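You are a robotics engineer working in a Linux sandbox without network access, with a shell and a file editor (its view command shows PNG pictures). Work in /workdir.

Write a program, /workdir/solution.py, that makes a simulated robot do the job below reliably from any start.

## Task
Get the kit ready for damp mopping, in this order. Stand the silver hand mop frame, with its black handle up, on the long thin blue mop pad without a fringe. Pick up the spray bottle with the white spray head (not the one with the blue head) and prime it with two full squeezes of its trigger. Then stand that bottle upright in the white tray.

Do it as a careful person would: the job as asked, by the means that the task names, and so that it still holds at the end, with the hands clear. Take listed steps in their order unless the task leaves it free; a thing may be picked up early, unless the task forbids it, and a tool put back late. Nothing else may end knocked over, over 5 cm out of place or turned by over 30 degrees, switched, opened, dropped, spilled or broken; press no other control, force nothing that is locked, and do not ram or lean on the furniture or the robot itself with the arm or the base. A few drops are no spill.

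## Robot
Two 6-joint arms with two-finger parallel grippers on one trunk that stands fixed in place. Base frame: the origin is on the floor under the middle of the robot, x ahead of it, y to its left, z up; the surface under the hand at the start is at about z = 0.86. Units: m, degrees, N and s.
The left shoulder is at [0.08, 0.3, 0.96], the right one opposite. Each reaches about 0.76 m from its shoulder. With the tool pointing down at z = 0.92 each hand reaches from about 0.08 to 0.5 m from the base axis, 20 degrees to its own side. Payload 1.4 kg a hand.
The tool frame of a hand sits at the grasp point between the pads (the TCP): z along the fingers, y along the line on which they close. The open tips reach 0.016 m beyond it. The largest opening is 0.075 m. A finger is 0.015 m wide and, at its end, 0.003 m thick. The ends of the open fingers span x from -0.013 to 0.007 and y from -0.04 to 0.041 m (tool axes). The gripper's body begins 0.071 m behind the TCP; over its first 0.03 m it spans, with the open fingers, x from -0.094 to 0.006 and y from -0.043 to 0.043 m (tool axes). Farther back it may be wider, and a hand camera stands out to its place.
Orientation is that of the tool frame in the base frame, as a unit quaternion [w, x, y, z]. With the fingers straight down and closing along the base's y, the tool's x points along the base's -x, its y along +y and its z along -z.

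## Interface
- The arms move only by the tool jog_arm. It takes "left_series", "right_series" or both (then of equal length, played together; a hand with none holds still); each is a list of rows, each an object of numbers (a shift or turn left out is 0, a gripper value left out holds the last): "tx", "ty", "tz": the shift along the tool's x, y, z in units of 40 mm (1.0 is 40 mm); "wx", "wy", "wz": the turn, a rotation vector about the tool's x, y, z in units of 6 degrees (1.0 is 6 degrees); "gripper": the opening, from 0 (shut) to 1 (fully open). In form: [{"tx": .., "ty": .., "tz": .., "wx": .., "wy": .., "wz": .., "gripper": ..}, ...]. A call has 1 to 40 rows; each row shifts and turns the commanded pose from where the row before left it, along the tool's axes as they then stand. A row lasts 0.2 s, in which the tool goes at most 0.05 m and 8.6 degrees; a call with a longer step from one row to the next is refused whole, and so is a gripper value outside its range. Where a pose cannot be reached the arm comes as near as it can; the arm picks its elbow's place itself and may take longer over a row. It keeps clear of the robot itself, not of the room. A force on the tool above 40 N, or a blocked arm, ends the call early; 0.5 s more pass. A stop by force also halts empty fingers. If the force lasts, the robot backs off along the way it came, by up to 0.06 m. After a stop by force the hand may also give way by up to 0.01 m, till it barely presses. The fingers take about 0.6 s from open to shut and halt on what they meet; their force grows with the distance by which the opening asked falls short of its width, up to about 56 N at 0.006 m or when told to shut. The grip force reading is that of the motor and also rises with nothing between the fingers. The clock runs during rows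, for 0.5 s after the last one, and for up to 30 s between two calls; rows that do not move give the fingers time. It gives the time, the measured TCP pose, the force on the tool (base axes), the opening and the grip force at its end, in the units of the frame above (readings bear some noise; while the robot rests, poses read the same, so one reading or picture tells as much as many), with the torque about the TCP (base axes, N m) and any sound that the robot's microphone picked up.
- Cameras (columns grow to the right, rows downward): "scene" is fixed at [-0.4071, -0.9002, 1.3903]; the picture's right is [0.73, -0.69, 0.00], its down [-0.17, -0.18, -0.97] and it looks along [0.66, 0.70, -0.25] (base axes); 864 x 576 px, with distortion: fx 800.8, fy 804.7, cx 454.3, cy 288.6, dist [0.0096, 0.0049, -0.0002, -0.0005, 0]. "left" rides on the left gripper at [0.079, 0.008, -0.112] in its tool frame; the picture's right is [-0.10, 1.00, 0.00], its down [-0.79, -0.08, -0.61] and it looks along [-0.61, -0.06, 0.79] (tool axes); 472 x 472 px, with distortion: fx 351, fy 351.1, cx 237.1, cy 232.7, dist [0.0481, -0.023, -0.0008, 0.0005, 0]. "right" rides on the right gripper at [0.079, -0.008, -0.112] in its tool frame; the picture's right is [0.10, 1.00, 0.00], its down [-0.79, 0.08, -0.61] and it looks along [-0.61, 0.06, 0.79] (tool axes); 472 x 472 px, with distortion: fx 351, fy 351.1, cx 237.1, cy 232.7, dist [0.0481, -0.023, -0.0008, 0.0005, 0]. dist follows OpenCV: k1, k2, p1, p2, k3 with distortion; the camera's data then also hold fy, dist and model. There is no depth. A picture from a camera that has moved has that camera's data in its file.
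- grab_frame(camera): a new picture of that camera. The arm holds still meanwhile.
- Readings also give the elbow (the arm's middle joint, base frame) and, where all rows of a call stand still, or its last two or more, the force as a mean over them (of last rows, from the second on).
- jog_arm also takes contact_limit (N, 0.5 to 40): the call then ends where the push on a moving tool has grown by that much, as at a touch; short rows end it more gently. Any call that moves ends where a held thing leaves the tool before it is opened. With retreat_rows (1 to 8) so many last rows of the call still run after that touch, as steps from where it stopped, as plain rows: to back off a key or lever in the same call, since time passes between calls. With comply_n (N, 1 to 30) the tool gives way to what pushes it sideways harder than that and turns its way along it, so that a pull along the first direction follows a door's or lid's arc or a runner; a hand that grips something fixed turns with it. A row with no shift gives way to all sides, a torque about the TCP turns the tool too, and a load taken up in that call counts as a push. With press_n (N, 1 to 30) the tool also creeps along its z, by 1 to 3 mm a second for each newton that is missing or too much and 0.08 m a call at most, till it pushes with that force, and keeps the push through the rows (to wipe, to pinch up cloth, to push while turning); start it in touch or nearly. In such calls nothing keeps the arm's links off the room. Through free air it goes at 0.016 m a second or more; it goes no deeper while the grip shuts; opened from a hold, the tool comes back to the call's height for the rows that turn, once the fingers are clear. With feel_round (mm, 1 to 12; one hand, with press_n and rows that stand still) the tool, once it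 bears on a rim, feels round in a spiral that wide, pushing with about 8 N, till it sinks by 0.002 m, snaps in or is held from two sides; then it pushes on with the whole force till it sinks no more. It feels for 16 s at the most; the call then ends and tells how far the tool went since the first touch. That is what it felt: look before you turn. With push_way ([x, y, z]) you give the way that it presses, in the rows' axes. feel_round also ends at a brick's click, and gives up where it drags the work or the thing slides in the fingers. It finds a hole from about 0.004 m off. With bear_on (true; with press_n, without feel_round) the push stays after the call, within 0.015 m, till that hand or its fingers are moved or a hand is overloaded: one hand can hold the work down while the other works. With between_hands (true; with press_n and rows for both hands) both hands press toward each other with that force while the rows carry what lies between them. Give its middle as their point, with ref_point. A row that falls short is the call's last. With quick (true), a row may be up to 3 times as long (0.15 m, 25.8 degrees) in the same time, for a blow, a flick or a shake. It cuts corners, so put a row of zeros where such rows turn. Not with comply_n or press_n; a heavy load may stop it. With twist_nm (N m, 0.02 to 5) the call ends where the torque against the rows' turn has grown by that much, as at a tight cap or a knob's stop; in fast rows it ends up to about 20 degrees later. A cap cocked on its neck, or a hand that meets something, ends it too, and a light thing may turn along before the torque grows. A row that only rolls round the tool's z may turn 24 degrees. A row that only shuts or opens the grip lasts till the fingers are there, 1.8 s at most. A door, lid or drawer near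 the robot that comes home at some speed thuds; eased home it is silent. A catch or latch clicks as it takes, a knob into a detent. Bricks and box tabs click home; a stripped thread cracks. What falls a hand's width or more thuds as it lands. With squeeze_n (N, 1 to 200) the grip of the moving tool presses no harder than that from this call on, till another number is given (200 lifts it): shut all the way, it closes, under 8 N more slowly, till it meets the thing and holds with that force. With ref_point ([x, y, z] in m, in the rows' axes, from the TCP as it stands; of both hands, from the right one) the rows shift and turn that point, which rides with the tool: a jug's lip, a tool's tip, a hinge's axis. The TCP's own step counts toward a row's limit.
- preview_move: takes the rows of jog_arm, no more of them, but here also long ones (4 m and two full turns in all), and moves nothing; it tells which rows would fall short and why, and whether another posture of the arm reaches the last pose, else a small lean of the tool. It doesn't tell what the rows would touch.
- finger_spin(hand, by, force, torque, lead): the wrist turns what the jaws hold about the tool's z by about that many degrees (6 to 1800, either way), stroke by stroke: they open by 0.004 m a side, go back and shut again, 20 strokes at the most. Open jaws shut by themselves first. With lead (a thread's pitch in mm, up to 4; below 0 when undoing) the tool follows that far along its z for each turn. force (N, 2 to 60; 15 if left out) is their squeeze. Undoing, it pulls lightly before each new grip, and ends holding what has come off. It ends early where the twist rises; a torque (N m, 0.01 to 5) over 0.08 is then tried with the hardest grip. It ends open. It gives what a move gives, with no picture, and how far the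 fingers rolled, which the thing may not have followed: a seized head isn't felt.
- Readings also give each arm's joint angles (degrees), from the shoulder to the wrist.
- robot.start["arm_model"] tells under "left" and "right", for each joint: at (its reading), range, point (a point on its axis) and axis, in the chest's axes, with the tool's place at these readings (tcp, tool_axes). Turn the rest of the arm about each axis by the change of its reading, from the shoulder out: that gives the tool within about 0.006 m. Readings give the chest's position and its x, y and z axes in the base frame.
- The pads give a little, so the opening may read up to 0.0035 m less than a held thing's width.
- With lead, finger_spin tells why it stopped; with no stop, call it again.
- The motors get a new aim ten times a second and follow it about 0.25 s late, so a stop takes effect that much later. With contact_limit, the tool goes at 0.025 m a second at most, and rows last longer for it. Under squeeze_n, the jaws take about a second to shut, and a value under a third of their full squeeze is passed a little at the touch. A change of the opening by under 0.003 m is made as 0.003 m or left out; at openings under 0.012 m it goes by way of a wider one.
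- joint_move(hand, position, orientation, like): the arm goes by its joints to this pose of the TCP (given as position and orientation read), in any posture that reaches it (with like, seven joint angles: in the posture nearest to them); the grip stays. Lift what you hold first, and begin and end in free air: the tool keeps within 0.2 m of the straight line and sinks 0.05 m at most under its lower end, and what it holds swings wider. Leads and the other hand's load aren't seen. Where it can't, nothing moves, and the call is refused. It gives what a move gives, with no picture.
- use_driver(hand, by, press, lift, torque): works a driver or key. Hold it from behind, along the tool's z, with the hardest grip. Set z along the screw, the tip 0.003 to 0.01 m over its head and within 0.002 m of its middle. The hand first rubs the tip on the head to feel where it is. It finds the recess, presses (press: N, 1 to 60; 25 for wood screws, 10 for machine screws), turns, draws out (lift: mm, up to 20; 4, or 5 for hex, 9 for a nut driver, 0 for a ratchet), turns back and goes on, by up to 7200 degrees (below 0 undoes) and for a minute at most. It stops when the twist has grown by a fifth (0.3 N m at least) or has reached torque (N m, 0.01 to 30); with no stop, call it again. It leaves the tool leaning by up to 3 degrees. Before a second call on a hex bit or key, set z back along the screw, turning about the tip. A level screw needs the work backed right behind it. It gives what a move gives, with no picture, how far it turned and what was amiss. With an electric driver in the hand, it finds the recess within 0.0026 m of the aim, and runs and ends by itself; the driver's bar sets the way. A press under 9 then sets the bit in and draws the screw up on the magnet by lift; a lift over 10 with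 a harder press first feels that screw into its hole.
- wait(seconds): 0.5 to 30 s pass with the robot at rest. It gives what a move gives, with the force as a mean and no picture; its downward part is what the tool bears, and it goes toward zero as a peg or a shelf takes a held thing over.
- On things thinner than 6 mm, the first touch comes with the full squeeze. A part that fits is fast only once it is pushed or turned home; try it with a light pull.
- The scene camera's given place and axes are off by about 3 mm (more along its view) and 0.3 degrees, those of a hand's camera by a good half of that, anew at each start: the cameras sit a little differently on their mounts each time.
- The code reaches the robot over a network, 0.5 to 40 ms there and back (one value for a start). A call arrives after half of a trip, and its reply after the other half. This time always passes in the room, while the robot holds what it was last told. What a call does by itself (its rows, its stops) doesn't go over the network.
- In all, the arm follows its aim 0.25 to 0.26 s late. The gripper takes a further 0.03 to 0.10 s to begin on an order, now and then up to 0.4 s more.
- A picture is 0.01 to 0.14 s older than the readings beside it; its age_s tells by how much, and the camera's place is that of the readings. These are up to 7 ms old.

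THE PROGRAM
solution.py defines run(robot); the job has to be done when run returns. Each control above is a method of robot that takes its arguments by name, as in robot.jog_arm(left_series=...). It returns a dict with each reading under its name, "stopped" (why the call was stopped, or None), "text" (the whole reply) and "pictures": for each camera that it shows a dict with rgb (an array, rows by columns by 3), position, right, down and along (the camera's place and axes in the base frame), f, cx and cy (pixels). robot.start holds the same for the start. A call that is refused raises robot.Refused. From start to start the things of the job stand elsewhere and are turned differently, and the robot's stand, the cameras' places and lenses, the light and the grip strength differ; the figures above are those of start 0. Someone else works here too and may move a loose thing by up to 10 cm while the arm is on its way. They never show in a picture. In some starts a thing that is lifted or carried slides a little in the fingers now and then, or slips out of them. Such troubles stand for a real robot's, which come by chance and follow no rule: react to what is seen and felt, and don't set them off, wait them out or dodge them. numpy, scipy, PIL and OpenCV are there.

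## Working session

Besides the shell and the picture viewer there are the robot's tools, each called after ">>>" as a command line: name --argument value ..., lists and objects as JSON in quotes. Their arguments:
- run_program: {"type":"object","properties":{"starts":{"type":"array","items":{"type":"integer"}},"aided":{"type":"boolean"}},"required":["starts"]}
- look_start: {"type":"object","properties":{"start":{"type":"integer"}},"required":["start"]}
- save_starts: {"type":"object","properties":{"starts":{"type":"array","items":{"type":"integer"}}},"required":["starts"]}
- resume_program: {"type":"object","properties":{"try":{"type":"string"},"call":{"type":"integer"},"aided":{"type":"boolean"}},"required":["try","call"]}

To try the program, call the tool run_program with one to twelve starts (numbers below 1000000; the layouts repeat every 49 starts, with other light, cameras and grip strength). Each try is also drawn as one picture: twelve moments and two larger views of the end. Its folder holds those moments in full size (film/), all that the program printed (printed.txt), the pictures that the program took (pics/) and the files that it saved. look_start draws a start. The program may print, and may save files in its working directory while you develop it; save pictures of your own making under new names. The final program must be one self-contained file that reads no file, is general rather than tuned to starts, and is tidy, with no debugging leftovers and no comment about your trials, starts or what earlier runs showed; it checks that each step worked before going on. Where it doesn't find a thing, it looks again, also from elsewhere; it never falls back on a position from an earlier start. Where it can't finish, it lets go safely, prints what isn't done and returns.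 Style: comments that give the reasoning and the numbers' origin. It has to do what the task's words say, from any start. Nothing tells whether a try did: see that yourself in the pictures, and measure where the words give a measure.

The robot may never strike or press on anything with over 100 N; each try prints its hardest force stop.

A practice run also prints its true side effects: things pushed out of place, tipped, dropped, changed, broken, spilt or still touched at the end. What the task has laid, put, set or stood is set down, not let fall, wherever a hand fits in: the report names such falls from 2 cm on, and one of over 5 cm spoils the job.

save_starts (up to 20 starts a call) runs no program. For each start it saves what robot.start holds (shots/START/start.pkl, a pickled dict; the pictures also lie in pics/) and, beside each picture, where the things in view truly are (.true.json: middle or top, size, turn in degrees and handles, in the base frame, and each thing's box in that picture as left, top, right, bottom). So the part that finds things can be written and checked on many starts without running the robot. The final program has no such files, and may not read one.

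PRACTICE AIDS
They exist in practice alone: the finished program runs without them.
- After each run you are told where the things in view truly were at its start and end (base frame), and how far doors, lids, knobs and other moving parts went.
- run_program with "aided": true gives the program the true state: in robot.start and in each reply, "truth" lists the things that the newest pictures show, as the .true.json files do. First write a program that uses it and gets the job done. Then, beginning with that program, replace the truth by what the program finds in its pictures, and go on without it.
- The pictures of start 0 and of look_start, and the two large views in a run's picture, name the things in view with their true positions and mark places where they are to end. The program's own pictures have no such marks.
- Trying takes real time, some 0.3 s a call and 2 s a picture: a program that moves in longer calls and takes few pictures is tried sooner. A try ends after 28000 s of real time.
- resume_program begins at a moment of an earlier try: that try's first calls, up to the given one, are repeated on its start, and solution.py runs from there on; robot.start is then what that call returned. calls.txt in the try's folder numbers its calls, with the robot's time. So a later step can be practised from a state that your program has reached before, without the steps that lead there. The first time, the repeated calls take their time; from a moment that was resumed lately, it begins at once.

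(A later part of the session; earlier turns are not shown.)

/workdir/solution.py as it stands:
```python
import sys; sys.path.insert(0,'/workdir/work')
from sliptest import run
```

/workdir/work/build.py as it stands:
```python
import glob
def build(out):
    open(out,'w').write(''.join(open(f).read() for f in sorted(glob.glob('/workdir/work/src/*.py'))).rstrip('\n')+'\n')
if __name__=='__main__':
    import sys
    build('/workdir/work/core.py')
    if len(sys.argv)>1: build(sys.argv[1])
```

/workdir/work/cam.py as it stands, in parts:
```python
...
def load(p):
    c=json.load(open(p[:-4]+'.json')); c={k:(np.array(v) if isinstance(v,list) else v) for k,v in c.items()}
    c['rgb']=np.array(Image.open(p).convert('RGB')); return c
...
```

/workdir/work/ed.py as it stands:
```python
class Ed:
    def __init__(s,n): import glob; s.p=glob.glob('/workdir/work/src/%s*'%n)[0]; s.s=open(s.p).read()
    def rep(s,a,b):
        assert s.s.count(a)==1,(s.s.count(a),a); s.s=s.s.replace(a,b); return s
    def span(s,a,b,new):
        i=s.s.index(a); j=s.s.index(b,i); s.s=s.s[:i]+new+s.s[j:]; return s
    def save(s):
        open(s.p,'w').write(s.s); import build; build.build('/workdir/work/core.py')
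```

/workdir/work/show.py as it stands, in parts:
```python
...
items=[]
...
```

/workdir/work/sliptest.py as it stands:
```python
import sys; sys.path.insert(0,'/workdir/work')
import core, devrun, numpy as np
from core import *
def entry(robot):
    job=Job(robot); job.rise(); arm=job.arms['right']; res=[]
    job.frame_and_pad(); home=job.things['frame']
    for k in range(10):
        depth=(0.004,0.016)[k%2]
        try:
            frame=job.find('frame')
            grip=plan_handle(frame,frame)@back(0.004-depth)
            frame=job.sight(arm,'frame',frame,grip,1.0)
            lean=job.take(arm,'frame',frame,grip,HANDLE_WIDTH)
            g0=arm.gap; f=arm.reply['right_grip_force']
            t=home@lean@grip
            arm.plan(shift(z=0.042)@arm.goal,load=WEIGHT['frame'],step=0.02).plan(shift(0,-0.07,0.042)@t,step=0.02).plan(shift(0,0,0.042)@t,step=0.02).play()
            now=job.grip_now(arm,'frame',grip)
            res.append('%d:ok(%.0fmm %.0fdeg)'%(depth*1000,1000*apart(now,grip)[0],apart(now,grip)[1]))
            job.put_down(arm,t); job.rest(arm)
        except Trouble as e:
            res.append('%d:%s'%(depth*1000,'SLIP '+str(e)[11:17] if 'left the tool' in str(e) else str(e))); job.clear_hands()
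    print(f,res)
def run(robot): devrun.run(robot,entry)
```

>>> run_program --starts '[201,214,202,209]' --aided true

```text
start 201: the program ran to its end; ended at 463 s after 239 calls; force stops 0; side effects: none; picture: runs/038_start201/film.png
truly, at the start (base frame, m): hand mop frame middle [0.416, -0.169, 0.902], turned -82.0 degrees; damp mop pad middle [0.6, -0.21, 0.865], its own corners [[0.539, -0.011, 0.865], [0.526, -0.404, 0.865], [0.661, -0.409, 0.865], [0.674, -0.016, 0.865]], 100% lying open; disinfectant spray bottle middle [0.55, 0.11, 0.975], turned -90.0 degrees; trigger middle [0.55, 0.147, 1.094], turned to -0.0 degrees (shut 0.0, open 20.0); soaking tray middle [0.444, 0.367, 0.895], turned -178.0 degrees; brush drawer middle [0.54, 0.1, 0.719], slid to 0.0 (shut 0.0, open 0.4); glove drawer middle [0.54, -0.457, 0.719], slid to 0.0 (shut 0.0, open 0.4); spray head middle [0.55, 0.121, 1.011], turned -90.0 degrees; high absorbency mop pad middle [0.75, 0.37, 0.871], its own corners [[0.673, 0.567, 0.871], [0.687, 0.168, 0.871], [0.827, 0.173, 0.871], [0.813, 0.572, 0.871]], 100% lying open
truly, at the end (base frame, m): hand mop frame middle [0.417, -0.171, 0.902], turned -83.0 degrees; damp mop pad middle [0.6, -0.21, 0.865], its own corners [[0.539, -0.011, 0.865], [0.526, -0.404, 0.865], [0.661, -0.409, 0.865], [0.674, -0.016, 0.865]], 100% lying open; disinfectant spray bottle middle [0.55, 0.11, 0.975], turned -90.0 degrees; trigger middle [0.55, 0.147, 1.094], turned to -0.0 degrees (shut 0.0, open 20.0); soaking tray middle [0.444, 0.367, 0.895], turned -178.0 degrees
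truly, parts that move: trigger turns from 0 (shut) to 20 (open) degrees: -0 at the start, -0 to -0 on the way, -0 at the end; brush drawer slides from 0 (shut) to 400 (open) mm: 0 at the start, 0 to 0 on the way, 0 at the end; glove drawer slides from 0 (shut) to 400 (open) mm: 0 at the start, 0 to 0 on the way, 0 at the end
50.1 ['4:ok(1mm 1deg)', '16:ok(3mm 2deg)', '4:ok(5mm 1deg)', '16:ok(3mm 1deg)', '4:ok(4mm 1deg)', '16:ok(5mm 1deg)', '4:ok(3mm 2deg)', '16:ok(4mm 1deg)', '4:SLIP row 7 ', '16:ok(4mm 2deg)']

start 214: the program ran to its end; ended at 373 s after 196 calls; force stops 0; side effects: none; picture: runs/038_start214/film.png
truly, at the start (base frame, m): hand mop frame middle [0.449, -0.334, 0.902], turned 81.0 degrees; damp mop pad middle [0.65, -0.31, 0.865], its own corners [[0.589, -0.111, 0.865], [0.576, -0.504, 0.865], [0.711, -0.509, 0.865], [0.724, -0.116, 0.865]], 100% lying open; disinfectant spray bottle middle [0.6, 0.01, 0.975], turned -90.0 degrees; soaking tray middle [0.55, 0.28, 0.895], turned 0.0 degrees; glove drawer middle [0.59, -0.557, 0.719], slid to 0.0 (shut 0.0, open 0.4); pad drawer middle [0.59, 0.557, 0.719], slid to 0.0 (shut 0.0, open 0.4); brush drawer middle [0.59, 0.0, 0.719], slid to 0.0 (shut 0.0, open 0.4)
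truly, at the end (base frame, m): hand mop frame middle [0.443, -0.342, 0.902], turned 81.0 degrees; damp mop pad middle [0.65, -0.31, 0.865], its own corners [[0.589, -0.111, 0.865], [0.576, -0.504, 0.865], [0.711, -0.509, 0.865], [0.724, -0.116, 0.865]], 100% lying open; disinfectant spray bottle middle [0.6, 0.01, 0.975], turned -90.0 degrees; soaking tray middle [0.55, 0.28, 0.895], turned 0.0 degrees
truly, parts that move: glove drawer slides from 0 (shut) to 400 (open) mm: 0 at the start, 0 to 0 on the way, 0 at the end; pad drawer slides from 0 (shut) to 400 (open) mm: 0 at the start, 0 to 0 on the way, 0 at the end; brush drawer slides from 0 (shut) to 400 (open) mm: 0 at the start, 0 to 0 on the way, 0 at the end; trigger turns from 0 (shut) to 20 (open) degrees: -0 at the start, -0 to -0 on the way, -0 at the end
49.8 ['4:ok(3mm 2deg)', '16:ok(2mm 2deg)', '4:ok(7mm 2deg)', '16:ok(3mm 1deg)', '4:ok(6mm 2deg)', '16:ok(1mm 1deg)', '4:ok(2mm 2deg)', '16:ok(4mm 1deg)', '4:ok(3mm 2deg)', '16:ok(2mm 3deg)']

start 202: the program ran to its end; ended at 373 s after 196 calls; force stops 0; side effects: none; picture: runs/038_start202/film.png
truly, at the start (base frame, m): hand mop frame middle [0.464, -0.338, 0.902], turned -96.0 degrees; damp mop pad middle [0.65, -0.31, 0.865], its own corners [[0.589, -0.111, 0.865], [0.576, -0.504, 0.865], [0.711, -0.509, 0.865], [0.724, -0.116, 0.865]], 100% lying open; disinfectant spray bottle middle [0.6, 0.01, 0.975], turned -90.0 degrees; trigger middle [0.6, 0.047, 1.094], turned to -0.0 degrees (shut 0.0, open 20.0); soaking tray middle [0.502, 0.32, 0.895], turned -14.0 degrees; high absorbency mop pad middle [0.8, 0.27, 0.871], its own corners [[0.723, 0.467, 0.871], [0.737, 0.068, 0.871], [0.877, 0.073, 0.871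], [0.863, 0.472, 0.871]], 100% lying open; glove drawer middle [0.59, -0.557, 0.719], slid to 0.0 (shut 0.0, open 0.4); spray head middle [0.6, 0.021, 1.011], turned -90.0 degrees
truly, at the end (base frame, m): hand mop frame middle [0.455, -0.337, 0.902], turned -96.0 degrees; damp mop pad middle [0.65, -0.31, 0.865], its own corners [[0.589, -0.111, 0.865], [0.576, -0.504, 0.865], [0.711, -0.509, 0.865], [0.724, -0.116, 0.865]], 100% lying open; disinfectant spray bottle middle [0.6, 0.01, 0.975], turned -90.0 degrees; trigger middle [0.6, 0.047, 1.094], turned to -0.0 degrees (shut 0.0, open 20.0); soaking tray middle [0.502, 0.32, 0.895], turned -14.0 degrees
truly, parts that move: trigger turns from 0 (shut) to 20 (open) degrees: -0 at the start, -0 to -0 on the way, -0 at the end; glove drawer slides from 0 (shut) to 400 (open) mm: 0 at the start, 0 to 0 on the way, 0 at the end; brush drawer slides from 0 (shut) to 400 (open) mm: 0 at the start, 0 to 0 on the way, 0 at the end
57.6 ['4:ok(3mm 2deg)', '16:ok(0mm 0deg)', '4:ok(2mm 2deg)', '16:ok(3mm 2deg)', '4:ok(3mm 2deg)', '16:ok(5mm 2deg)', '4:ok(3mm 2deg)', '16:ok(1mm 2deg)', '4:ok(2mm 2deg)', '16:ok(4mm 1deg)']

start 209: the program ran to its end; ended at 413 s after 247 calls; force stops 0; side effects: none; picture: runs/038_start209/film.png
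truly, at the start (base frame, m): hand mop frame middle [0.484, -0.378, 0.902], turned -96.0 degrees; damp mop pad middle [0.65, -0.31, 0.865], its own corners [[0.589, -0.111, 0.865], [0.576, -0.504, 0.865], [0.711, -0.509, 0.865], [0.724, -0.116, 0.865]], 100% lying open; disinfectant spray bottle middle [0.6, 0.01, 0.975], turned -90.0 degrees; trigger middle [0.6, 0.047, 1.094], turned to -0.0 degrees (shut 0.0, open 20.0); soaking tray middle [0.503, 0.301, 0.895], turned -164.0 degrees; high absorbency mop pad middle [0.8, 0.27, 0.871], its own corners [[0.723, 0.467, 0.871], [0.737, 0.068, 0.871], [0.877, 0.073, 0.871], [0.863, 0.472, 0.871]], 100% lying open; glove drawer middle [0.59, -0.557, 0.719], slid to 0.0 (shut 0.0, open 0.4); brush drawer middle [0.59, 0.0, 0.719], slid to 0.0 (shut 0.0, open 0.4); spray head middle [0.6, 0.021, 1.011], turned -90.0 degrees
truly, at the end (base frame, m): hand mop frame middle [0.485, -0.369, 0.902], turned -98.0 degrees; damp mop pad middle [0.66, -0.31, 0.865], its own corners [[0.612, -0.107, 0.865], [0.574, -0.499, 0.865], [0.708, -0.512, 0.865], [0.747, -0.12, 0.865]], 100% lying open; disinfectant spray bottle middle [0.6, 0.01, 0.975], turned -90.0 degrees; trigger middle [0.6, 0.047, 1.094], turned to -0.0 degrees (shut 0.0, open 20.0); soaking tray middle [0.503, 0.301, 0.895], turned -164.0 degrees
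truly, parts that move: trigger turns from 0 (shut) to 20 (open) degrees: -0 at the start, -0 to -0 on the way, -0 at the end; glove drawer slides from 0 (shut) to 400 (open) mm: 0 at the start, 0 to 0 on the way, 0 at the end; brush drawer slides from 0 (shut) to 400 (open) mm: 0 at the start, 0 to 0 on the way, 0 at the end
While clearing the right hand: something is in the way below
56.9 ['4:ok(2mm 2deg)', '16:SLIP row 14', '4:ok(8mm 3deg)', '16:ok(4mm 1deg)', '4:SLIP row 9 ', '16:ok(0mm 0deg)', '16:something is in the way below', '4:ok(4mm 2deg)', '16:SLIP row 9 ', '4:ok(7mm 1deg)', '16:ok(3mm 1deg)']
```

```bash
cd /workdir && n=$(grep -n "in the way below" runs/038_start209/dev.txt | head -1 | cut -d: -f1); sed -n "$((n-16)),$((n+26))p" runs/038_start209/dev.txt | cut -c1-150; cat work/show.py
```

```text
clear_hands call 113 t 189.4
   withdraw l 116 miss [-0.4  0.7  0.3] 0.1 trim [0. 0. 0.] lead 1 gap 0.075
   withdraw r 120 miss [ 0.3 -0.1 -1.8] 0.4 trim [0. 0. 0.] lead 2 gap 0.075
      TRUE frame [ 0.501 -0.367  0.86 ] hd 83 lean 0
    see 33 s frame 0.53 [11.   1.9 -5.3] hd 83 lean 0
    see 34 r frame 0.59 [ 11.7 -11.9  10.8] hd 86 lean 5
    see 35 r frame 0.63 [-4.6 -4.4 -2. ] hd 84 lean 4
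   steer r 125 miss [-3.7 -0.3 -2.2] 0.7 trim [0. 0. 0.] lead 4 gap 0.075
    see 36 r frame 0.58 [-2.4  2.2 -1.4] hd 84 lean 5
   steer r 128 miss [ 0.6  0.4 -1.1] 0.6 trim [ 3. -0.  1.] lead 3 gap 0.075
    see 37 r frame 0.53 [-0.9  2.2 -1.5] hd 84 lean 5
   steer r 130 miss [ 0.8  0.5 -0.8] 0.4 trim [ 3. -0.  1.] lead 3 gap 0.075
    shut r 0.0194 56.5
   take r 131 miss [ 1.7  0.1 -0.1] 0.5 trim [ 3. -0.  1.] lead 2 gap 0.0194
      TRUE frame [ 0.505 -0.367  0.875] hd 82 lean 0
    see 38 r frame 0.33 [-0.4 -0.9 -3.9] hd 87 lean 4
  X put_down Trouble('something is in the way below')
clear_hands call 134 t 227.6
   withdraw l 137 miss [-0.4  0.7  0.3] 0.1 trim [0. 0. 0.] lead 1 gap 0.075
  X put_down Trouble('something is in the way below')
   put_down r 146 miss [ 5.4 -2.8  1.7] 0.6 trim [0. 0. 0.] lead 6 gap 0.0641
   withdraw r 149 miss [ 0.  -1.3 -1.7] 0.8 trim [0. 0. 0.] lead 2 gap 0.075
      TRUE frame [ 0.536 -0.368  0.86 ] hd 84 lean 0
      TRUE pad [ 0.66  -0.309  0.86 ] hd 84 lean 0
    see 39 s frame 0.52 [22.6 10.8 -1.2] hd 84 lean 0
    see 40 r frame 0.54 [ 8.9 -6.8 10. ] hd 86 lean 5
    see 41 r frame 0.64 [-6.3 -5.4 -1.1] hd 85 lean 4
   steer r 154 miss [-2.8 -0.4 -1.8] 0.6 trim [0. 0. 0.] lead 3 gap 0.075
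    see 42 r frame 0.62 [-2.1  2.4 -1.1] hd 85 lean 5
   steer r 159 miss [-0.2 -0.6 -1.1] 0.1 trim [ 1. -1. -3.] lead 2 gap 0.075
    see 43 r frame 0.58 [-2.2  2.  -0.4] hd 84 lean 5
    see 44 r frame 0.59 [ 1.1  2.3 -0.7] hd 85 lean 4
   steer r 167 miss [-0.5  0.5 -3.1] 0.4 trim [-1.  2.  1.] lead 4 gap 0.075
    shut r 0.0208 56.7
   take r 168 miss [ 2.2 -0.1 -0. ] 0.9 trim [-1.  2.  1.] lead 4 gap 0.0208
      TRUE frame [ 0.484 -0.367  0.902] hd 83 lean 0
    see 45 r frame 0.44 [-1.3  3.1 -2.2] hd 84 lean 3
   put_down r 174 miss [ 3.5 -0.5 -1. ] 0.4 trim [0. 0. 0.] lead 4 gap 0.0635
   rest r 175 miss [-0.2 -1.3 -3.3] 0.6 trim [0. 0. 0.] lead 4 gap 0.0635
      TRUE frame [ 0.48  -0.365  0.86 ] hd 83 lean 0
    see 46 s frame 0.50 [-3.9  9.8 -2.7] hd 82 lean 0
    see 47 r frame 0.63 [  6.5 -10.9  11.4] hd 85 lean 5
    see 48 r frame 0.66 [-3.3 -2.7 -2.2] hd 83 lean 4
import sys,pickle; sys.path.insert(0,'/workdir/work')
import core,numpy as np
from viz import *
run=sys.argv[1]; log=pickle.load(open('/workdir/runs/'+run+'/log.pkl','rb'))
items=[]
for k in map(int,sys.argv[2:]):
    e=log[k]; v=view_of(e)
    if e['fits']:
        n,Q,m=e['fits'][-1][:3]; im=overlay(v,core.SHAPES[n],Q,zoom=1,crop=False); lab='%d %s %s %.2f'%(k,e['cam'],n,m)
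    else: im=e['pic']['rgb']; lab='%d'%k
    items.append((im,lab))
sheet(items,'/workdir/work/m1.png',min(3,len(items)),(560,472))
```

```bash
cd /workdir && python3 work/show.py 038_start209 37 38 45 && python3 - <<'E'
import pickle,sys; sys.path.insert(0,'/workdir/work')
log=pickle.load(open('/workdir/runs/038_start209/log.pkl','rb'))
for k in (37,38,45):
    e=log[k]; print(k,e['R'][:3,3].round(3),e['gap'],{a:b for a,b in e['T']['hand mop frame'].items() if a not in('box',)})
E
```

```text
37 [ 0.511 -0.37   0.929] (0.075, 0.075) {'name': 'hand mop frame', 'centre': [0.501, -0.367, 0.902], 'size': [0.44, 0.088, 0.085], 'yaw': -97.0, 'tilt': 0, 'foot_top_z': [0.86, 0.945], 'handles': [[0.501, -0.367, 0.93]], 'n': 39}
38 [ 0.5   -0.37   0.969] (0.075, 0.0212) {'name': 'hand mop frame', 'centre': [0.505, -0.367, 0.917], 'size': [0.44, 0.088, 0.085], 'yaw': -98.0, 'tilt': 10, 'foot_top_z': [0.866, 0.967], 'handles': [[0.51, -0.368, 0.944]], 'n': 40}
45 [ 0.488 -0.368  0.982] (0.075, 0.0208) {'name': 'hand mop frame', 'centre': [0.484, -0.367, 0.945], 'size': [0.44, 0.088, 0.085], 'yaw': -97.0, 'tilt': 1, 'foot_top_z': [0.9, 0.99], 'handles': [[0.485, -0.367, 0.972]], 'n': 47}
```

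View /workdir/work/m1.png

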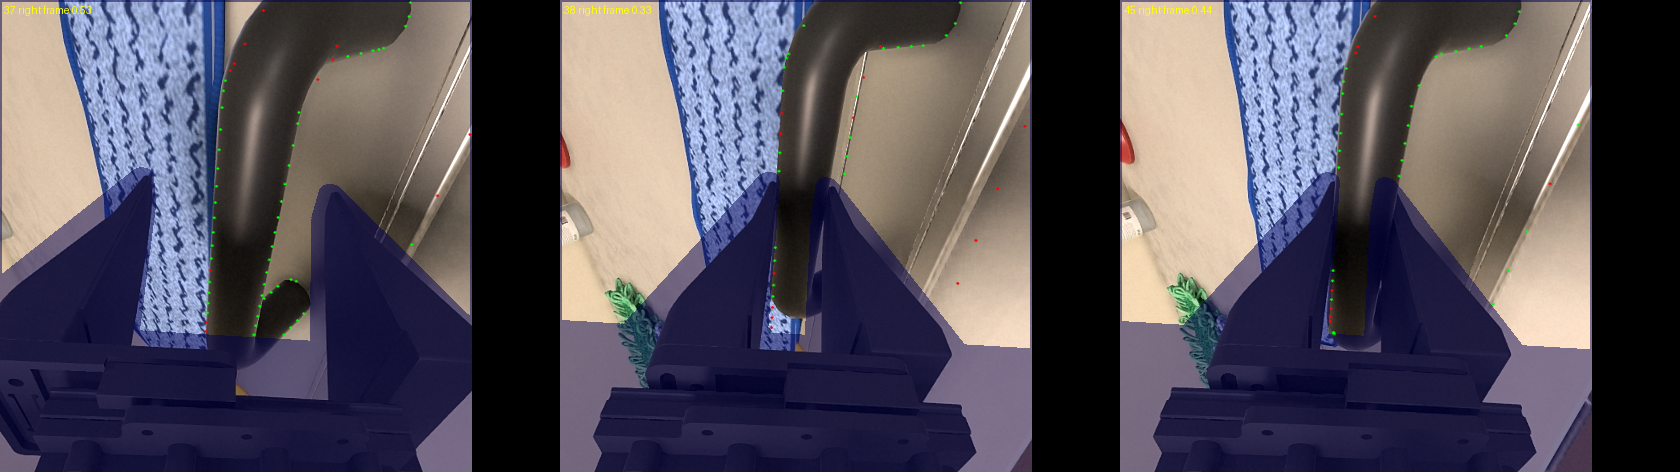

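```bash
cd /workdir/work && python3 - <<'E'
from ed import Ed
Ed('50').rep('''tool[2, 3] + 0.025:  # more than the arm's own error, less than the tray's rim''','''tool[2, 3] + 0.04:  # more than a slide in the fingers, less than the tray's rim''').save()
E
cd /workdir && python3 work/build.py solution.py && cp solution.py work/solution_v2.py && diff work/solution_v1.py solution.py; awk 'length>120' solution.py | wc -l
```

```text
948,949c948,951
<         rise = tool[2, 3] - arm.goal[2, 3]
<         arm.plan(shift(z=np.clip(rise, 0, LOW_LIFT)) @ arm.goal, load=WEIGHT[self.held[arm.side].name], step=0.02)
---
>         for lift in np.linspace(np.clip(tool[2, 3] - arm.goal[2, 3], 0, LOW_LIFT), 0, 6):
>             if leeway(arm.side, shift(z=lift) @ arm.goal) > 0:
>                 break
>         arm.plan(shift(z=lift) @ arm.goal, load=WEIGHT[self.held[arm.side].name], step=0.02)
951c953
<         for part in np.linspace(0, 1, 11) if rise > LOW_LIFT + 0.01 else ():
---
>         for part in np.linspace(0, 1, 11) if tool[2, 3] - arm.goal[2, 3] > 0.01 else ():
962c964
<         if arm.pose[2, 3] > tool[2, 3] + 0.025:  # more than the arm's own error, less than the tray's rim
---
>         if arm.pose[2, 3] > tool[2, 3] + 0.04:  # more than a slide in the fingers, less than the tray's rim
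0
```

>>> run_program --starts '[219,220,221,222,223,224,225,226,227,228,229,230]' --aided false

```text
start 219: the program ran to its end; ended at 253 s after 154 calls; force stops 0; side effects: none; picture: runs/039_start219/film.png
truly, at the start (base frame, m): hand mop frame middle [0.432, -0.402, 0.902], turned -81.0 degrees; damp mop pad middle [0.6, -0.26, 0.865], its own corners [[0.539, -0.061, 0.865], [0.526, -0.454, 0.865], [0.661, -0.459, 0.865], [0.674, -0.066, 0.865]], 100% lying open; disinfectant spray bottle middle [0.55, 0.06, 0.975], turned -90.0 degrees; trigger middle [0.55, 0.097, 1.094], turned to -0.0 degrees (shut 0.0, open 20.0); soaking tray middle [0.463, 0.348, 0.895], turned -164.0 degrees; glove drawer middle [0.54, -0.507, 0.719], slid to 0.0 (shut 0.0, open 0.4); high absorbency mop pad middle [0.75, 0.32, 0.871], its own corners [[0.673, 0.517, 0.871], [0.687, 0.118, 0.871], [0.827, 0.123, 0.871], [0.813, 0.522, 0.871]], 100% lying open; spray head middle [0.55, 0.071, 1.011], turned -90.0 degrees; sponge middle [0.76, -0.55, 0.876]
truly, at the end (base frame, m): hand mop frame middle [0.605, -0.252, 0.912], turned -93.0 degrees; damp mop pad middle [0.601, -0.259, 0.865], its own corners [[0.54, -0.06, 0.865], [0.526, -0.453, 0.865], [0.661, -0.458, 0.865], [0.675, -0.064, 0.865]], 100% lying open; disinfectant spray bottle middle [0.468, 0.341, 0.979], turned 168.0 degrees; trigger middle [0.504, 0.334, 1.098], turned to -0.0 degrees (shut 0.0, open 20.0); soaking tray middle [0.463, 0.348, 0.895], turned -164.0 degrees; spray head middle [0.479, 0.339, 1.015], turned 168.0 degrees
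truly, parts that move: trigger turns from 0 (shut) to 20 (open) degrees: -0 at the start, -0 to 20 on the way, -0 at the end; glove drawer slides from 0 (shut) to 400 (open) mm: 0 at the start, 0 to 0 on the way, 0 at the end
Done: the frame stands on the pad, and the primed bottle in the tray.

start 220: the program ran to its end; ended at 187 s after 99 calls; force stops 0; side effects: none; picture: runs/039_start220/film.png
truly, at the start (base frame, m): hand mop frame middle [0.422, -0.24, 0.902], turned -99.0 degrees; damp mop pad middle [0.6, -0.26, 0.865], its own corners [[0.539, -0.061, 0.865], [0.526, -0.454, 0.865], [0.661, -0.459, 0.865], [0.674, -0.066, 0.865]], 100% lying open; disinfectant spray bottle middle [0.55, 0.06, 0.975], turned -90.0 degrees; trigger middle [0.55, 0.097, 1.094], turned to -0.0 degrees (shut 0.0, open 20.0); soaking tray middle [0.508, 0.388, 0.895], turned 174.0 degrees; high absorbency mop pad middle [0.75, 0.32, 0.871], its own corners [[0.673, 0.517, 0.871], [0.687, 0.118, 0.871], [0.827, 0.123, 0.871], [0.813, 0.522, 0.871]], 100% lying open; brush drawer middle [0.54, 0.05, 0.719], slid to 0.0 (shut 0.0, open 0.4); spray head middle [0.55, 0.071, 1.011], turned -90.0 degrees; glove drawer middle [0.54, -0.507, 0.719], slid to 0.0 (shut 0.0, open 0.4)
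truly, at the end (base frame, m): hand mop frame middle [0.599, -0.258, 0.912], turned -91.0 degrees; damp mop pad middle [0.599, -0.261, 0.865], its own corners [[0.54, -0.062, 0.865], [0.524, -0.455, 0.865], [0.659, -0.461, 0.865], [0.675, -0.067, 0.865]], 100% lying open; disinfectant spray bottle middle [0.521, 0.394, 0.979], turned 167.0 degrees; trigger middle [0.557, 0.386, 1.098], turned to -0.0 degrees (shut 0.0, open 20.0); soaking tray middle [0.508, 0.388, 0.895], turned 174.0 degrees; spray head middle [0.531, 0.392, 1.015], turned 167.0 degrees
truly, parts that move: trigger turns from 0 (shut) to 20 (open) degrees: -0 at the start, -0 to 20 on the way, -0 at the end; brush drawer slides from 0 (shut) to 400 (open) mm: 0 at the start, 0 to 0 on the way, 0 at the end; glove drawer slides from 0 (shut) to 400 (open) mm: 0 at the start, 0 to 0 on the way, 0 at the end; trigger turns from 0 (shut) to 20 (open) degrees: -0 at the start, -0 to -0 on the way, -0 at the end; trigger turns from 0 (shut) to 20 (open) degrees: -0 at the start, -0 to -0 on the way, -0 at the end
Done: the frame stands on the pad, and the primed bottle in the tray.

start 221: the program ran to its end; ended at 197 s after 97 calls; force stops 0; side effects: none; picture: runs/039_start221/film.png
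truly, at the start (base frame, m): hand mop frame middle [0.44, -0.26, 0.902], turned -90.0 degrees; damp mop pad middle [0.6, -0.26, 0.865], its own corners [[0.539, -0.061, 0.865], [0.526, -0.454, 0.865], [0.661, -0.459, 0.865], [0.674, -0.066, 0.865]], 100% lying open; disinfectant spray bottle middle [0.55, 0.06, 0.975], turned -90.0 degrees; trigger middle [0.55, 0.097, 1.094], turned to -0.0 degrees (shut 0.0, open 20.0); soaking tray middle [0.476, 0.389, 0.895], turned -167.0 degrees; high absorbency mop pad middle [0.75, 0.32, 0.871], its own corners [[0.673, 0.517, 0.871], [0.687, 0.118, 0.871], [0.827, 0.123, 0.871], [0.813, 0.522, 0.871]], 100% lying open; glove drawer middle [0.54, -0.507, 0.719], slid to 0.0 (shut 0.0, open 0.4); spray head middle [0.55, 0.071, 1.011], turned -90.0 degrees; sponge middle [0.76, -0.55, 0.876]
truly, at the end (base frame, m): hand mop frame middle [0.592, -0.267, 0.912], turned -91.0 degrees; damp mop pad middle [0.6, -0.26, 0.865], its own corners [[0.54, -0.061, 0.865], [0.526, -0.454, 0.865], [0.661, -0.459, 0.865], [0.675, -0.065, 0.865]], 100% lying open; disinfectant spray bottle middle [0.454, 0.387, 0.979], turned 166.0 degrees; trigger middle [0.49, 0.379, 1.098], turned to -0.0 degrees (shut 0.0, open 20.0); soaking tray middle [0.476, 0.389, 0.895], turned -167.0 degrees; spray head middle [0.465, 0.385, 1.015], turned 166.0 degrees
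truly, parts that move: trigger turns from 0 (shut) to 20 (open) degrees: -0 at the start, -0 to 20 on the way, -0 at the end; glove drawer slides from 0 (shut) to 400 (open) mm: 0 at the start, 0 to 0 on the way, 0 at the end; brush drawer slides from 0 (shut) to 400 (open) mm: 0 at the start, 0 to 0 on the way, 0 at the end
Done: the frame stands on the pad, and the primed bottle in the tray.

start 222: the program ran to its end; ended at 186 s after 88 calls; force stops 0; side effects: none; picture: runs/039_start222/film.png
truly, at the start (base frame, m): hand mop frame middle [0.422, -0.301, 0.902], turned -92.0 degrees; damp mop pad middle [0.6, -0.26, 0.865], its own corners [[0.539, -0.061, 0.865], [0.526, -0.454, 0.865], [0.661, -0.459, 0.865], [0.674, -0.066, 0.865]], 100% lying open; disinfectant spray bottle middle [0.55, 0.06, 0.975], turned -90.0 degrees; trigger middle [0.55, 0.097, 1.094], turned to -0.0 degrees (shut 0.0, open 20.0); soaking tray middle [0.486, 0.394, 0.895], turned 163.0 degrees; glove drawer middle [0.54, -0.507, 0.719], slid to 0.0 (shut 0.0, open 0.4); brush drawer middle [0.54, 0.05, 0.719], slid to 0.0 (shut 0.0, open 0.4); high absorbency mop pad middle [0.75, 0.32, 0.871], its own corners [[0.673, 0.517, 0.871], [0.687, 0.118, 0.871], [0.827, 0.123, 0.871], [0.813, 0.522, 0.871]], 100% lying open; spray head middle [0.55, 0.071, 1.011], turned -90.0 degrees; pad drawer middle [0.54, 0.607, 0.719], slid to 0.0 (shut 0.0, open 0.4); sponge middle [0.76, -0.55, 0.876]
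truly, at the end (base frame, m): hand mop frame middle [0.595, -0.248, 0.912], turned -92.0 degrees; damp mop pad middle [0.601, -0.26, 0.865], its own corners [[0.54, -0.061, 0.865], [0.526, -0.454, 0.865], [0.661, -0.459, 0.865], [0.675, -0.066, 0.865]], 100% lying open; disinfectant spray bottle middle [0.485, 0.408, 0.979], turned 164.0 degrees; trigger middle [0.521, 0.398, 1.098], turned to -0.0 degrees (shut 0.0, open 20.0); soaking tray middle [0.486, 0.394, 0.895], turned 163.0 degrees; spray head middle [0.496, 0.405, 1.015], turned 164.0 degrees
truly, parts that move: trigger turns from 0 (shut) to 20 (open) degrees: -0 at the start, -0 to 20 on the way, -0 at the end; glove drawer slides from 0 (shut) to 400 (open) mm: 0 at the start, 0 to 0 on the way, 0 at the end; brush drawer slides from 0 (shut) to 400 (open) mm: 0 at the start, 0 to 0 on the way, 0 at the end; pad drawer slides from 0 (shut) to 400 (open) mm: 0 at the start, 0 to 0 on the way, 0 at the end
Done: the frame stands on the pad, and the primed bottle in the tray.

start 223: the program ran to its end; ended at 183 s after 95 calls; force stops 0; side effects: none; picture: runs/039_start223/film.png
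truly, at the start (base frame, m): hand mop frame middle [0.49, -0.31, 0.902], turned -90.0 degrees; damp mop pad middle [0.65, -0.31, 0.865], its own corners [[0.589, -0.111, 0.865], [0.576, -0.504, 0.865], [0.711, -0.509, 0.865], [0.724, -0.116, 0.865]], 100% lying open; disinfectant spray bottle middle [0.6, 0.01, 0.975], turned -90.0 degrees; trigger middle [0.6, 0.047, 1.094], turned to -0.0 degrees (shut 0.0, open 20.0); soaking tray middle [0.519, 0.32, 0.895], turned -171.0 degrees; pad drawer middle [0.59, 0.557, 0.719], slid to 0.0 (shut 0.0, open 0.4); glove drawer middle [0.59, -0.557, 0.719], slid to 0.0 (shut 0.0, open 0.4); brush drawer middle [0.59, 0.0, 0.719], slid to 0.0 (shut 0.0, open 0.4)
truly, at the end (base frame, m): hand mop frame middle [0.653, -0.312, 0.912], turned -93.0 degrees; damp mop pad middle [0.65, -0.31, 0.865], its own corners [[0.59, -0.111, 0.865], [0.575, -0.505, 0.865], [0.71, -0.51, 0.865], [0.725, -0.116, 0.865]], 100% lying open; disinfectant spray bottle middle [0.529, 0.322, 0.979], turned 163.0 degrees; trigger middle [0.564, 0.311, 1.098], turned to -0.0 degrees (shut 0.0, open 20.0); soaking tray middle [0.519, 0.32, 0.895], turned -171.0 degrees; spray head middle [0.539, 0.319, 1.015], turned 163.0 degrees
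truly, parts that move: trigger turns from 0 (shut) to 20 (open) degrees: -0 at the start, -0 to 20 on the way, -0 at the end; pad drawer slides from 0 (shut) to 400 (open) mm: 0 at the start, 0 to 0 on the way, 0 at the end; glove drawer slides from 0 (shut) to 400 (open) mm: 0 at the start, 0 to 0 on the way, 0 at the end; brush drawer slides from 0 (shut) to 400 (open) mm: 0 at the start, 0 to 0 on the way, 0 at the end
Done: the frame stands on the pad, and the primed bottle in the tray.

start 224: the program ran to its end; ended at 229 s after 133 calls; force stops 0; side effects: none; picture: runs/039_start224/film.png
truly, at the start (base frame, m): hand mop frame middle [0.432, -0.385, 0.902], turned -94.0 degrees; damp mop pad middle [0.65, -0.41, 0.865], its own corners [[0.589, -0.211, 0.865], [0.576, -0.604, 0.865], [0.711, -0.609, 0.865], [0.724, -0.216, 0.865]], 100% lying open; disinfectant spray bottle middle [0.6, -0.09, 0.975], turned -90.0 degrees; trigger middle [0.6, -0.053, 1.094], turned to -0.0 degrees (shut 0.0, open 20.0); soaking tray middle [0.556, 0.26, 0.895], turned -176.0 degrees; glove drawer middle [0.59, -0.657, 0.719], slid to 0.0 (shut 0.0, open 0.4); pad drawer middle [0.59, 0.457, 0.719], slid to 0.0 (shut 0.0, open 0.4)
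truly, at the end (base frame, m): hand mop frame middle [0.649, -0.411, 0.912], turned -92.0 degrees; damp mop pad middle [0.651, -0.409, 0.865], its own corners [[0.59, -0.21, 0.865], [0.576, -0.603, 0.865], [0.711, -0.608, 0.865], [0.725, -0.214, 0.865]], 100% lying open; disinfectant spray bottle middle [0.512, 0.27, 0.979], turned 166.0 degrees; trigger middle [0.548, 0.261, 1.098], turned to -0.0 degrees (shut 0.0, open 20.0); soaking tray middle [0.556, 0.26, 0.895], turned -176.0 degrees; spray head middle [0.523, 0.267, 1.015], turned 166.0 degrees
truly, parts that move: trigger turns from 0 (shut) to 20 (open) degrees: -0 at the start, -0 to 20 on the way, -0 at the end; glove drawer slides from 0 (shut) to 400 (open) mm: 0 at the start, 0 to 0 on the way, 0 at the end; pad drawer slides from 0 (shut) to 400 (open) mm: 0 at the start, 0 to 0 on the way, 0 at the end; brush drawer slides from 0 (shut) to 400 (open) mm: 0 at the start, 0 to 0 on the way, 0 at the end; trigger turns from 0 (shut) to 20 (open) degrees: -0 at the start, -0 to -0 on the way, -0 at the end; trigger turns from 0 (shut) to 20 (open) degrees: -0 at the start, -0 to -0 on the way, -0 at the end
Done: the frame stands on the pad, and the primed bottle in the tray.

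start 225: the program ran to its end; ended at 225 s after 117 calls; force stops 0; side effects: none; picture: runs/039_start225/film.png
truly, at the start (base frame, m): hand mop frame middle [0.466, -0.275, 0.902], turned -76.0 degrees; damp mop pad middle [0.65, -0.31, 0.865], its own corners [[0.589, -0.111, 0.865], [0.576, -0.504, 0.865], [0.711, -0.509, 0.865], [0.724, -0.116, 0.865]], 100% lying open; disinfectant spray bottle middle [0.6, 0.01, 0.975], turned -90.0 degrees; trigger middle [0.6, 0.047, 1.094], turned to -0.0 degrees (shut 0.0, open 20.0); soaking tray middle [0.543, 0.273, 0.895], turned -175.0 degrees; glove drawer middle [0.59, -0.557, 0.719], slid to 0.0 (shut 0.0, open 0.4); pad drawer middle [0.59, 0.557, 0.719], slid to 0.0 (shut 0.0, open 0.4); brush drawer middle [0.59, 0.0, 0.719], slid to 0.0 (shut 0.0, open 0.4)
truly, at the end (base frame, m): hand mop frame middle [0.648, -0.306, 0.912], turned -95.0 degrees; damp mop pad middle [0.65, -0.31, 0.865], its own corners [[0.589, -0.111, 0.865], [0.576, -0.504, 0.865], [0.711, -0.509, 0.865], [0.724, -0.115, 0.865]], 100% lying open; disinfectant spray bottle middle [0.517, 0.262, 0.979], turned 164.0 degrees; trigger middle [0.553, 0.251, 1.098], turned to -0.0 degrees (shut 0.0, open 20.0); soaking tray middle [0.543, 0.273, 0.895], turned -175.0 degrees; spray head middle [0.528, 0.259, 1.015], turned 164.0 degrees
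truly, parts that move: trigger turns from 0 (shut) to 20 (open) degrees: -0 at the start, -0 to 20 on the way, -0 at the end; glove drawer slides from 0 (shut) to 400 (open) mm: 0 at the start, 0 to 0 on the way, 0 at the end; pad drawer slides from 0 (shut) to 400 (open) mm: 0 at the start, 0 to 0 on the way, 0 at the end; brush drawer slides from 0 (shut) to 400 (open) mm: 0 at the start, 0 to 0 on the way, 0 at the end
Looking again, since stopped in row 8 (right hand): the held thing left the tool; the commanded pose is now the measured one
Done: the frame stands on the pad, and the primed bottle in the tray.

start 226: the program ran to its end; ended at 221 s after 120 calls; force stops 0; side effects: none; picture: runs/039_start226/film.png
truly, at the start (base frame, m): hand mop frame middle [0.427, -0.256, 0.902], turned -97.0 degrees; damp mop pad middle [0.6, -0.26, 0.865], its own corners [[0.539, -0.061, 0.865], [0.526, -0.454, 0.865], [0.661, -0.459, 0.865], [0.674, -0.066, 0.865]], 100% lying open; disinfectant spray bottle middle [0.55, 0.06, 0.975], turned -90.0 degrees; trigger middle [0.55, 0.097, 1.094], turned to -0.0 degrees (shut 0.0, open 20.0); soaking tray middle [0.473, 0.342, 0.895], turned -161.0 degrees; high absorbency mop pad middle [0.75, 0.32, 0.871], its own corners [[0.673, 0.517, 0.871], [0.687, 0.118, 0.871], [0.827, 0.123, 0.871], [0.813, 0.522, 0.871]], 100% lying open; brush drawer middle [0.54, 0.05, 0.719], slid to 0.0 (shut 0.0, open 0.4); spray head middle [0.55, 0.071, 1.011], turned -90.0 degrees; pad drawer middle [0.54, 0.607, 0.719], slid to 0.0 (shut 0.0, open 0.4); glove drawer middle [0.54, -0.507, 0.719], slid to 0.0 (shut 0.0, open 0.4)
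truly, at the end (base frame, m): hand mop frame middle [0.6, -0.259, 0.912], turned -92.0 degrees; damp mop pad middle [0.601, -0.261, 0.865], its own corners [[0.54, -0.062, 0.865], [0.526, -0.456, 0.865], [0.661, -0.46, 0.865], [0.675, -0.067, 0.865]], 100% lying open; disinfectant spray bottle middle [0.453, 0.359, 0.979], turned 166.0 degrees; soaking tray middle [0.473, 0.342, 0.895], turned -161.0 degrees; spray head middle [0.463, 0.357, 1.015], turned 166.0 degrees
truly, parts that move: trigger turns from 0 (shut) to 20 (open) degrees: -0 at the start, -0 to 20 on the way, -0 at the end; brush drawer slides from 0 (shut) to 400 (open) mm: 0 at the start, 0 to 0 on the way, 0 at the end; pad drawer slides from 0 (shut) to 400 (open) mm: 0 at the start, 0 to 0 on the way, 0 at the end; glove drawer slides from 0 (shut) to 400 (open) mm: 0 at the start, 0 to 0 on the way, 0 at the end
Done: the frame stands on the pad, and the primed bottle in the tray.

start 227: the program ran to its end; ended at 267 s after 133 calls; force stops 0; side effects: none; picture: runs/039_start227/film.png
truly, at the start (base frame, m): hand mop frame middle [0.4, -0.446, 0.902], turned 86.0 degrees; damp mop pad middle [0.6, -0.36, 0.865], its own corners [[0.539, -0.161, 0.865], [0.526, -0.554, 0.865], [0.661, -0.559, 0.865], [0.674, -0.166, 0.865]], 100% lying open; disinfectant spray bottle middle [0.55, -0.04, 0.975], turned -90.0 degrees; trigger middle [0.55, -0.003, 1.094], turned to -0.0 degrees (shut 0.0, open 20.0); soaking tray middle [0.433, 0.276, 0.895], turned -3.0 degrees; pad drawer middle [0.54, 0.507, 0.719], slid to 0.0 (shut 0.0, open 0.4); glove drawer middle [0.54, -0.607, 0.719], slid to 0.0 (shut 0.0, open 0.4); high absorbency mop pad middle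 [0.75, 0.22, 0.871], its own corners [[0.673, 0.417, 0.871], [0.687, 0.018, 0.871], [0.827, 0.023, 0.871], [0.813, 0.422, 0.871]], 100% lying open; brush drawer middle [0.54, -0.05, 0.719], slid to 0.0 (shut 0.0, open 0.4); spray head middle [0.55, -0.029, 1.011], turned -90.0 degrees
truly, at the end (base frame, m): hand mop frame middle [0.608, -0.369, 0.912], turned 88.0 degrees; damp mop pad middle [0.601, -0.363, 0.865], its own corners [[0.541, -0.164, 0.865], [0.525, -0.557, 0.865], [0.66, -0.563, 0.865], [0.676, -0.169, 0.865]], 100% lying open; disinfectant spray bottle middle [0.408, 0.288, 0.979], turned 165.0 degrees; trigger middle [0.444, 0.278, 1.098], turned to -0.0 degrees (shut 0.0, open 20.0); soaking tray middle [0.433, 0.276, 0.895], turned -3.0 degrees; spray head middle [0.419, 0.285, 1.015], turned 165.0 degrees
truly, parts that move: trigger turns from 0 (shut) to 20 (open) degrees: -0 at the start, -0 to 20 on the way, -0 at the end; pad drawer slides from 0 (shut) to 400 (open) mm: 0 at the start, 0 to 0 on the way, 0 at the end; glove drawer slides from 0 (shut) to 400 (open) mm: 0 at the start, 0 to 0 on the way, 0 at the end; brush drawer slides from 0 (shut) to 400 (open) mm: 0 at the start, 0 to 0 on the way, 0 at the end
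Done: the frame stands on the pad, and the primed bottle in the tray.

start 228: the program ran to its end; ended at 191 s after 103 calls; force stops 0; side effects: none; picture: runs/039_start228/film.png
truly, at the start (base frame, m): hand mop frame middle [0.447, -0.329, 0.902], turned -87.0 degrees; damp mop pad middle [0.6, -0.36, 0.865], its own corners [[0.539, -0.161, 0.865], [0.526, -0.554, 0.865], [0.661, -0.559, 0.865], [0.674, -0.166, 0.865]], 100% lying open; disinfectant spray bottle middle [0.55, -0.04, 0.975], turned -90.0 degrees; trigger middle [0.55, -0.003, 1.094], turned to -0.0 degrees (shut 0.0, open 20.0); soaking tray middle [0.521, 0.257, 0.895], turned 0.0 degrees; glove drawer middle [0.54, -0.607, 0.719], slid to 0.0 (shut 0.0, open 0.4); pad drawer middle [0.54, 0.507, 0.719], slid to 0.0 (shut 0.0, open 0.4); high absorbency mop pad middle [0.75, 0.22, 0.871], its own corners [[0.673, 0.417, 0.871], [0.687, 0.018, 0.871], [0.827, 0.023, 0.871], [0.813, 0.422, 0.871]], 100% lying open
truly, at the end (base frame, m): hand mop frame middle [0.598, -0.367, 0.912], turned -95.0 degrees; damp mop pad middle [0.598, -0.358, 0.865], its own corners [[0.538, -0.159, 0.865], [0.524, -0.552, 0.865], [0.659, -0.557, 0.865], [0.673, -0.164, 0.865]], 100% lying open; disinfectant spray bottle middle [0.52, 0.276, 0.979], turned 164.0 degrees; trigger middle [0.556, 0.265, 1.098], turned to -0.0 degrees (shut 0.0, open 20.0); soaking tray middle [0.521, 0.257, 0.895], turned 0.0 degrees; spray head middle [0.531, 0.272, 1.015], turned 164.0 degrees
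truly, parts that move: trigger turns from 0 (shut) to 20 (open) degrees: -0 at the start, -0 to 20 on the way, -0 at the end; glove drawer slides from 0 (shut) to 400 (open) mm: 0 at the start, 0 to 0 on the way, 0 at the end; pad drawer slides from 0 (shut) to 400 (open) mm: 0 at the start, 0 to 0 on the way, 0 at the end; brush drawer slides from 0 (shut) to 400 (open) mm: 0 at the start, 0 to 0 on the way, 0 at the end
Done: the frame stands on the pad, and the primed bottle in the tray.

start 229: the program ran to its end; ended at 222 s after 118 calls; force stops 0; side effects: none; picture: runs/039_start229/film.png
truly, at the start (base frame, m): hand mop frame middle [0.418, -0.442, 0.902], turned -89.0 degrees; damp mop pad middle [0.6, -0.36, 0.865], its own corners [[0.539, -0.161, 0.865], [0.526, -0.554, 0.865], [0.661, -0.559, 0.865], [0.674, -0.166, 0.865]], 100% lying open; disinfectant spray bottle middle [0.55, -0.04, 0.975], turned -90.0 degrees; trigger middle [0.55, -0.003, 1.094], turned to -0.0 degrees (shut 0.0, open 20.0); soaking tray middle [0.434, 0.227, 0.895], turned 178.0 degrees; glove drawer middle [0.54, -0.607, 0.719], slid to 0.0 (shut 0.0, open 0.4); high absorbency mop pad middle [0.75, 0.22, 0.871], its own corners [[0.673, 0.417, 0.871], [0.687, 0.018, 0.871], [0.827, 0.023, 0.871], [0.813, 0.422, 0.871]], 100% lying open; brush drawer middle [0.54, -0.05, 0.719], slid to 0.0 (shut 0.0, open 0.4); spray head middle [0.55, -0.029, 1.011], turned -90.0 degrees
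truly, at the end (base frame, m): hand mop frame middle [0.59, -0.36, 0.912], turned -91.0 degrees; damp mop pad middle [0.594, -0.354, 0.865], its own corners [[0.534, -0.155, 0.865], [0.518, -0.548, 0.865], [0.653, -0.554, 0.865], [0.669, -0.16, 0.865]], 100% lying open; disinfectant spray bottle middle [0.441, 0.216, 0.979], turned 150.0 degrees; trigger middle [0.473, 0.197, 1.098], turned to -0.0 degrees (shut 0.0, open 20.0); soaking tray middle [0.434, 0.227, 0.895], turned 178.0 degrees; spray head middle [0.451, 0.21, 1.015], turned 150.0 degrees
truly, parts that move: trigger turns from 0 (shut) to 20 (open) degrees: -0 at the start, -0 to 20 on the way, -0 at the end; glove drawer slides from 0 (shut) to 400 (open) mm: 0 at the start, 0 to 0 on the way, 0 at the end; brush drawer slides from 0 (shut) to 400 (open) mm: 0 at the start, 0 to 0 on the way, 0 at the end
Done: the frame stands on the pad, and the primed bottle in the tray.

start 230: the program ran to its end; ended at 192 s after 105 calls; force stops 0; side effects: none; picture: runs/039_start230/film.png
truly, at the start (base frame, m): hand mop frame middle [0.419, -0.241, 0.902], turned -103.0 degrees; damp mop pad middle [0.6, -0.26, 0.865], its own corners [[0.539, -0.061, 0.865], [0.526, -0.454, 0.865], [0.661, -0.459, 0.865], [0.674, -0.066, 0.865]], 100% lying open; disinfectant spray bottle middle [0.55, 0.06, 0.975], turned -90.0 degrees; trigger middle [0.55, 0.097, 1.094], turned to -0.0 degrees (shut 0.0, open 20.0); soaking tray middle [0.487, 0.354, 0.895], turned 13.0 degrees; high absorbency mop pad middle [0.75, 0.32, 0.871], its own corners [[0.673, 0.517, 0.871], [0.687, 0.118, 0.871], [0.827, 0.123, 0.871], [0.813, 0.522, 0.871]], 100% lying open; brush drawer middle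 [0.54, 0.05, 0.719], slid to 0.0 (shut 0.0, open 0.4); spray head middle [0.55, 0.071, 1.011], turned -90.0 degrees; glove drawer middle [0.54, -0.507, 0.719], slid to 0.0 (shut 0.0, open 0.4)
truly, at the end (base frame, m): hand mop frame middle [0.593, -0.258, 0.912], turned -92.0 degrees; damp mop pad middle [0.6, -0.26, 0.865], its own corners [[0.539, -0.061, 0.865], [0.526, -0.455, 0.865], [0.661, -0.459, 0.865], [0.674, -0.066, 0.865]], 100% lying open; disinfectant spray bottle middle [0.474, 0.357, 0.979], turned 165.0 degrees; trigger middle [0.51, 0.347, 1.098], turned to -0.0 degrees (shut 0.0, open 20.0); soaking tray middle [0.487, 0.354, 0.895], turned 13.0 degrees; spray head middle [0.485, 0.354, 1.015], turned 165.0 degrees
truly, parts that move: trigger turns from 0 (shut) to 20 (open) degrees: -0 at the start, -0 to 20 on the way, -0 at the end; brush drawer slides from 0 (shut) to 400 (open) mm: 0 at the start, 0 to 0 on the way, 0 at the end; glove drawer slides from 0 (shut) to 400 (open) mm: 0 at the start, 0 to 0 on the way, 0 at the end
Done: the frame stands on the pad, and the primed bottle in the tray.
```

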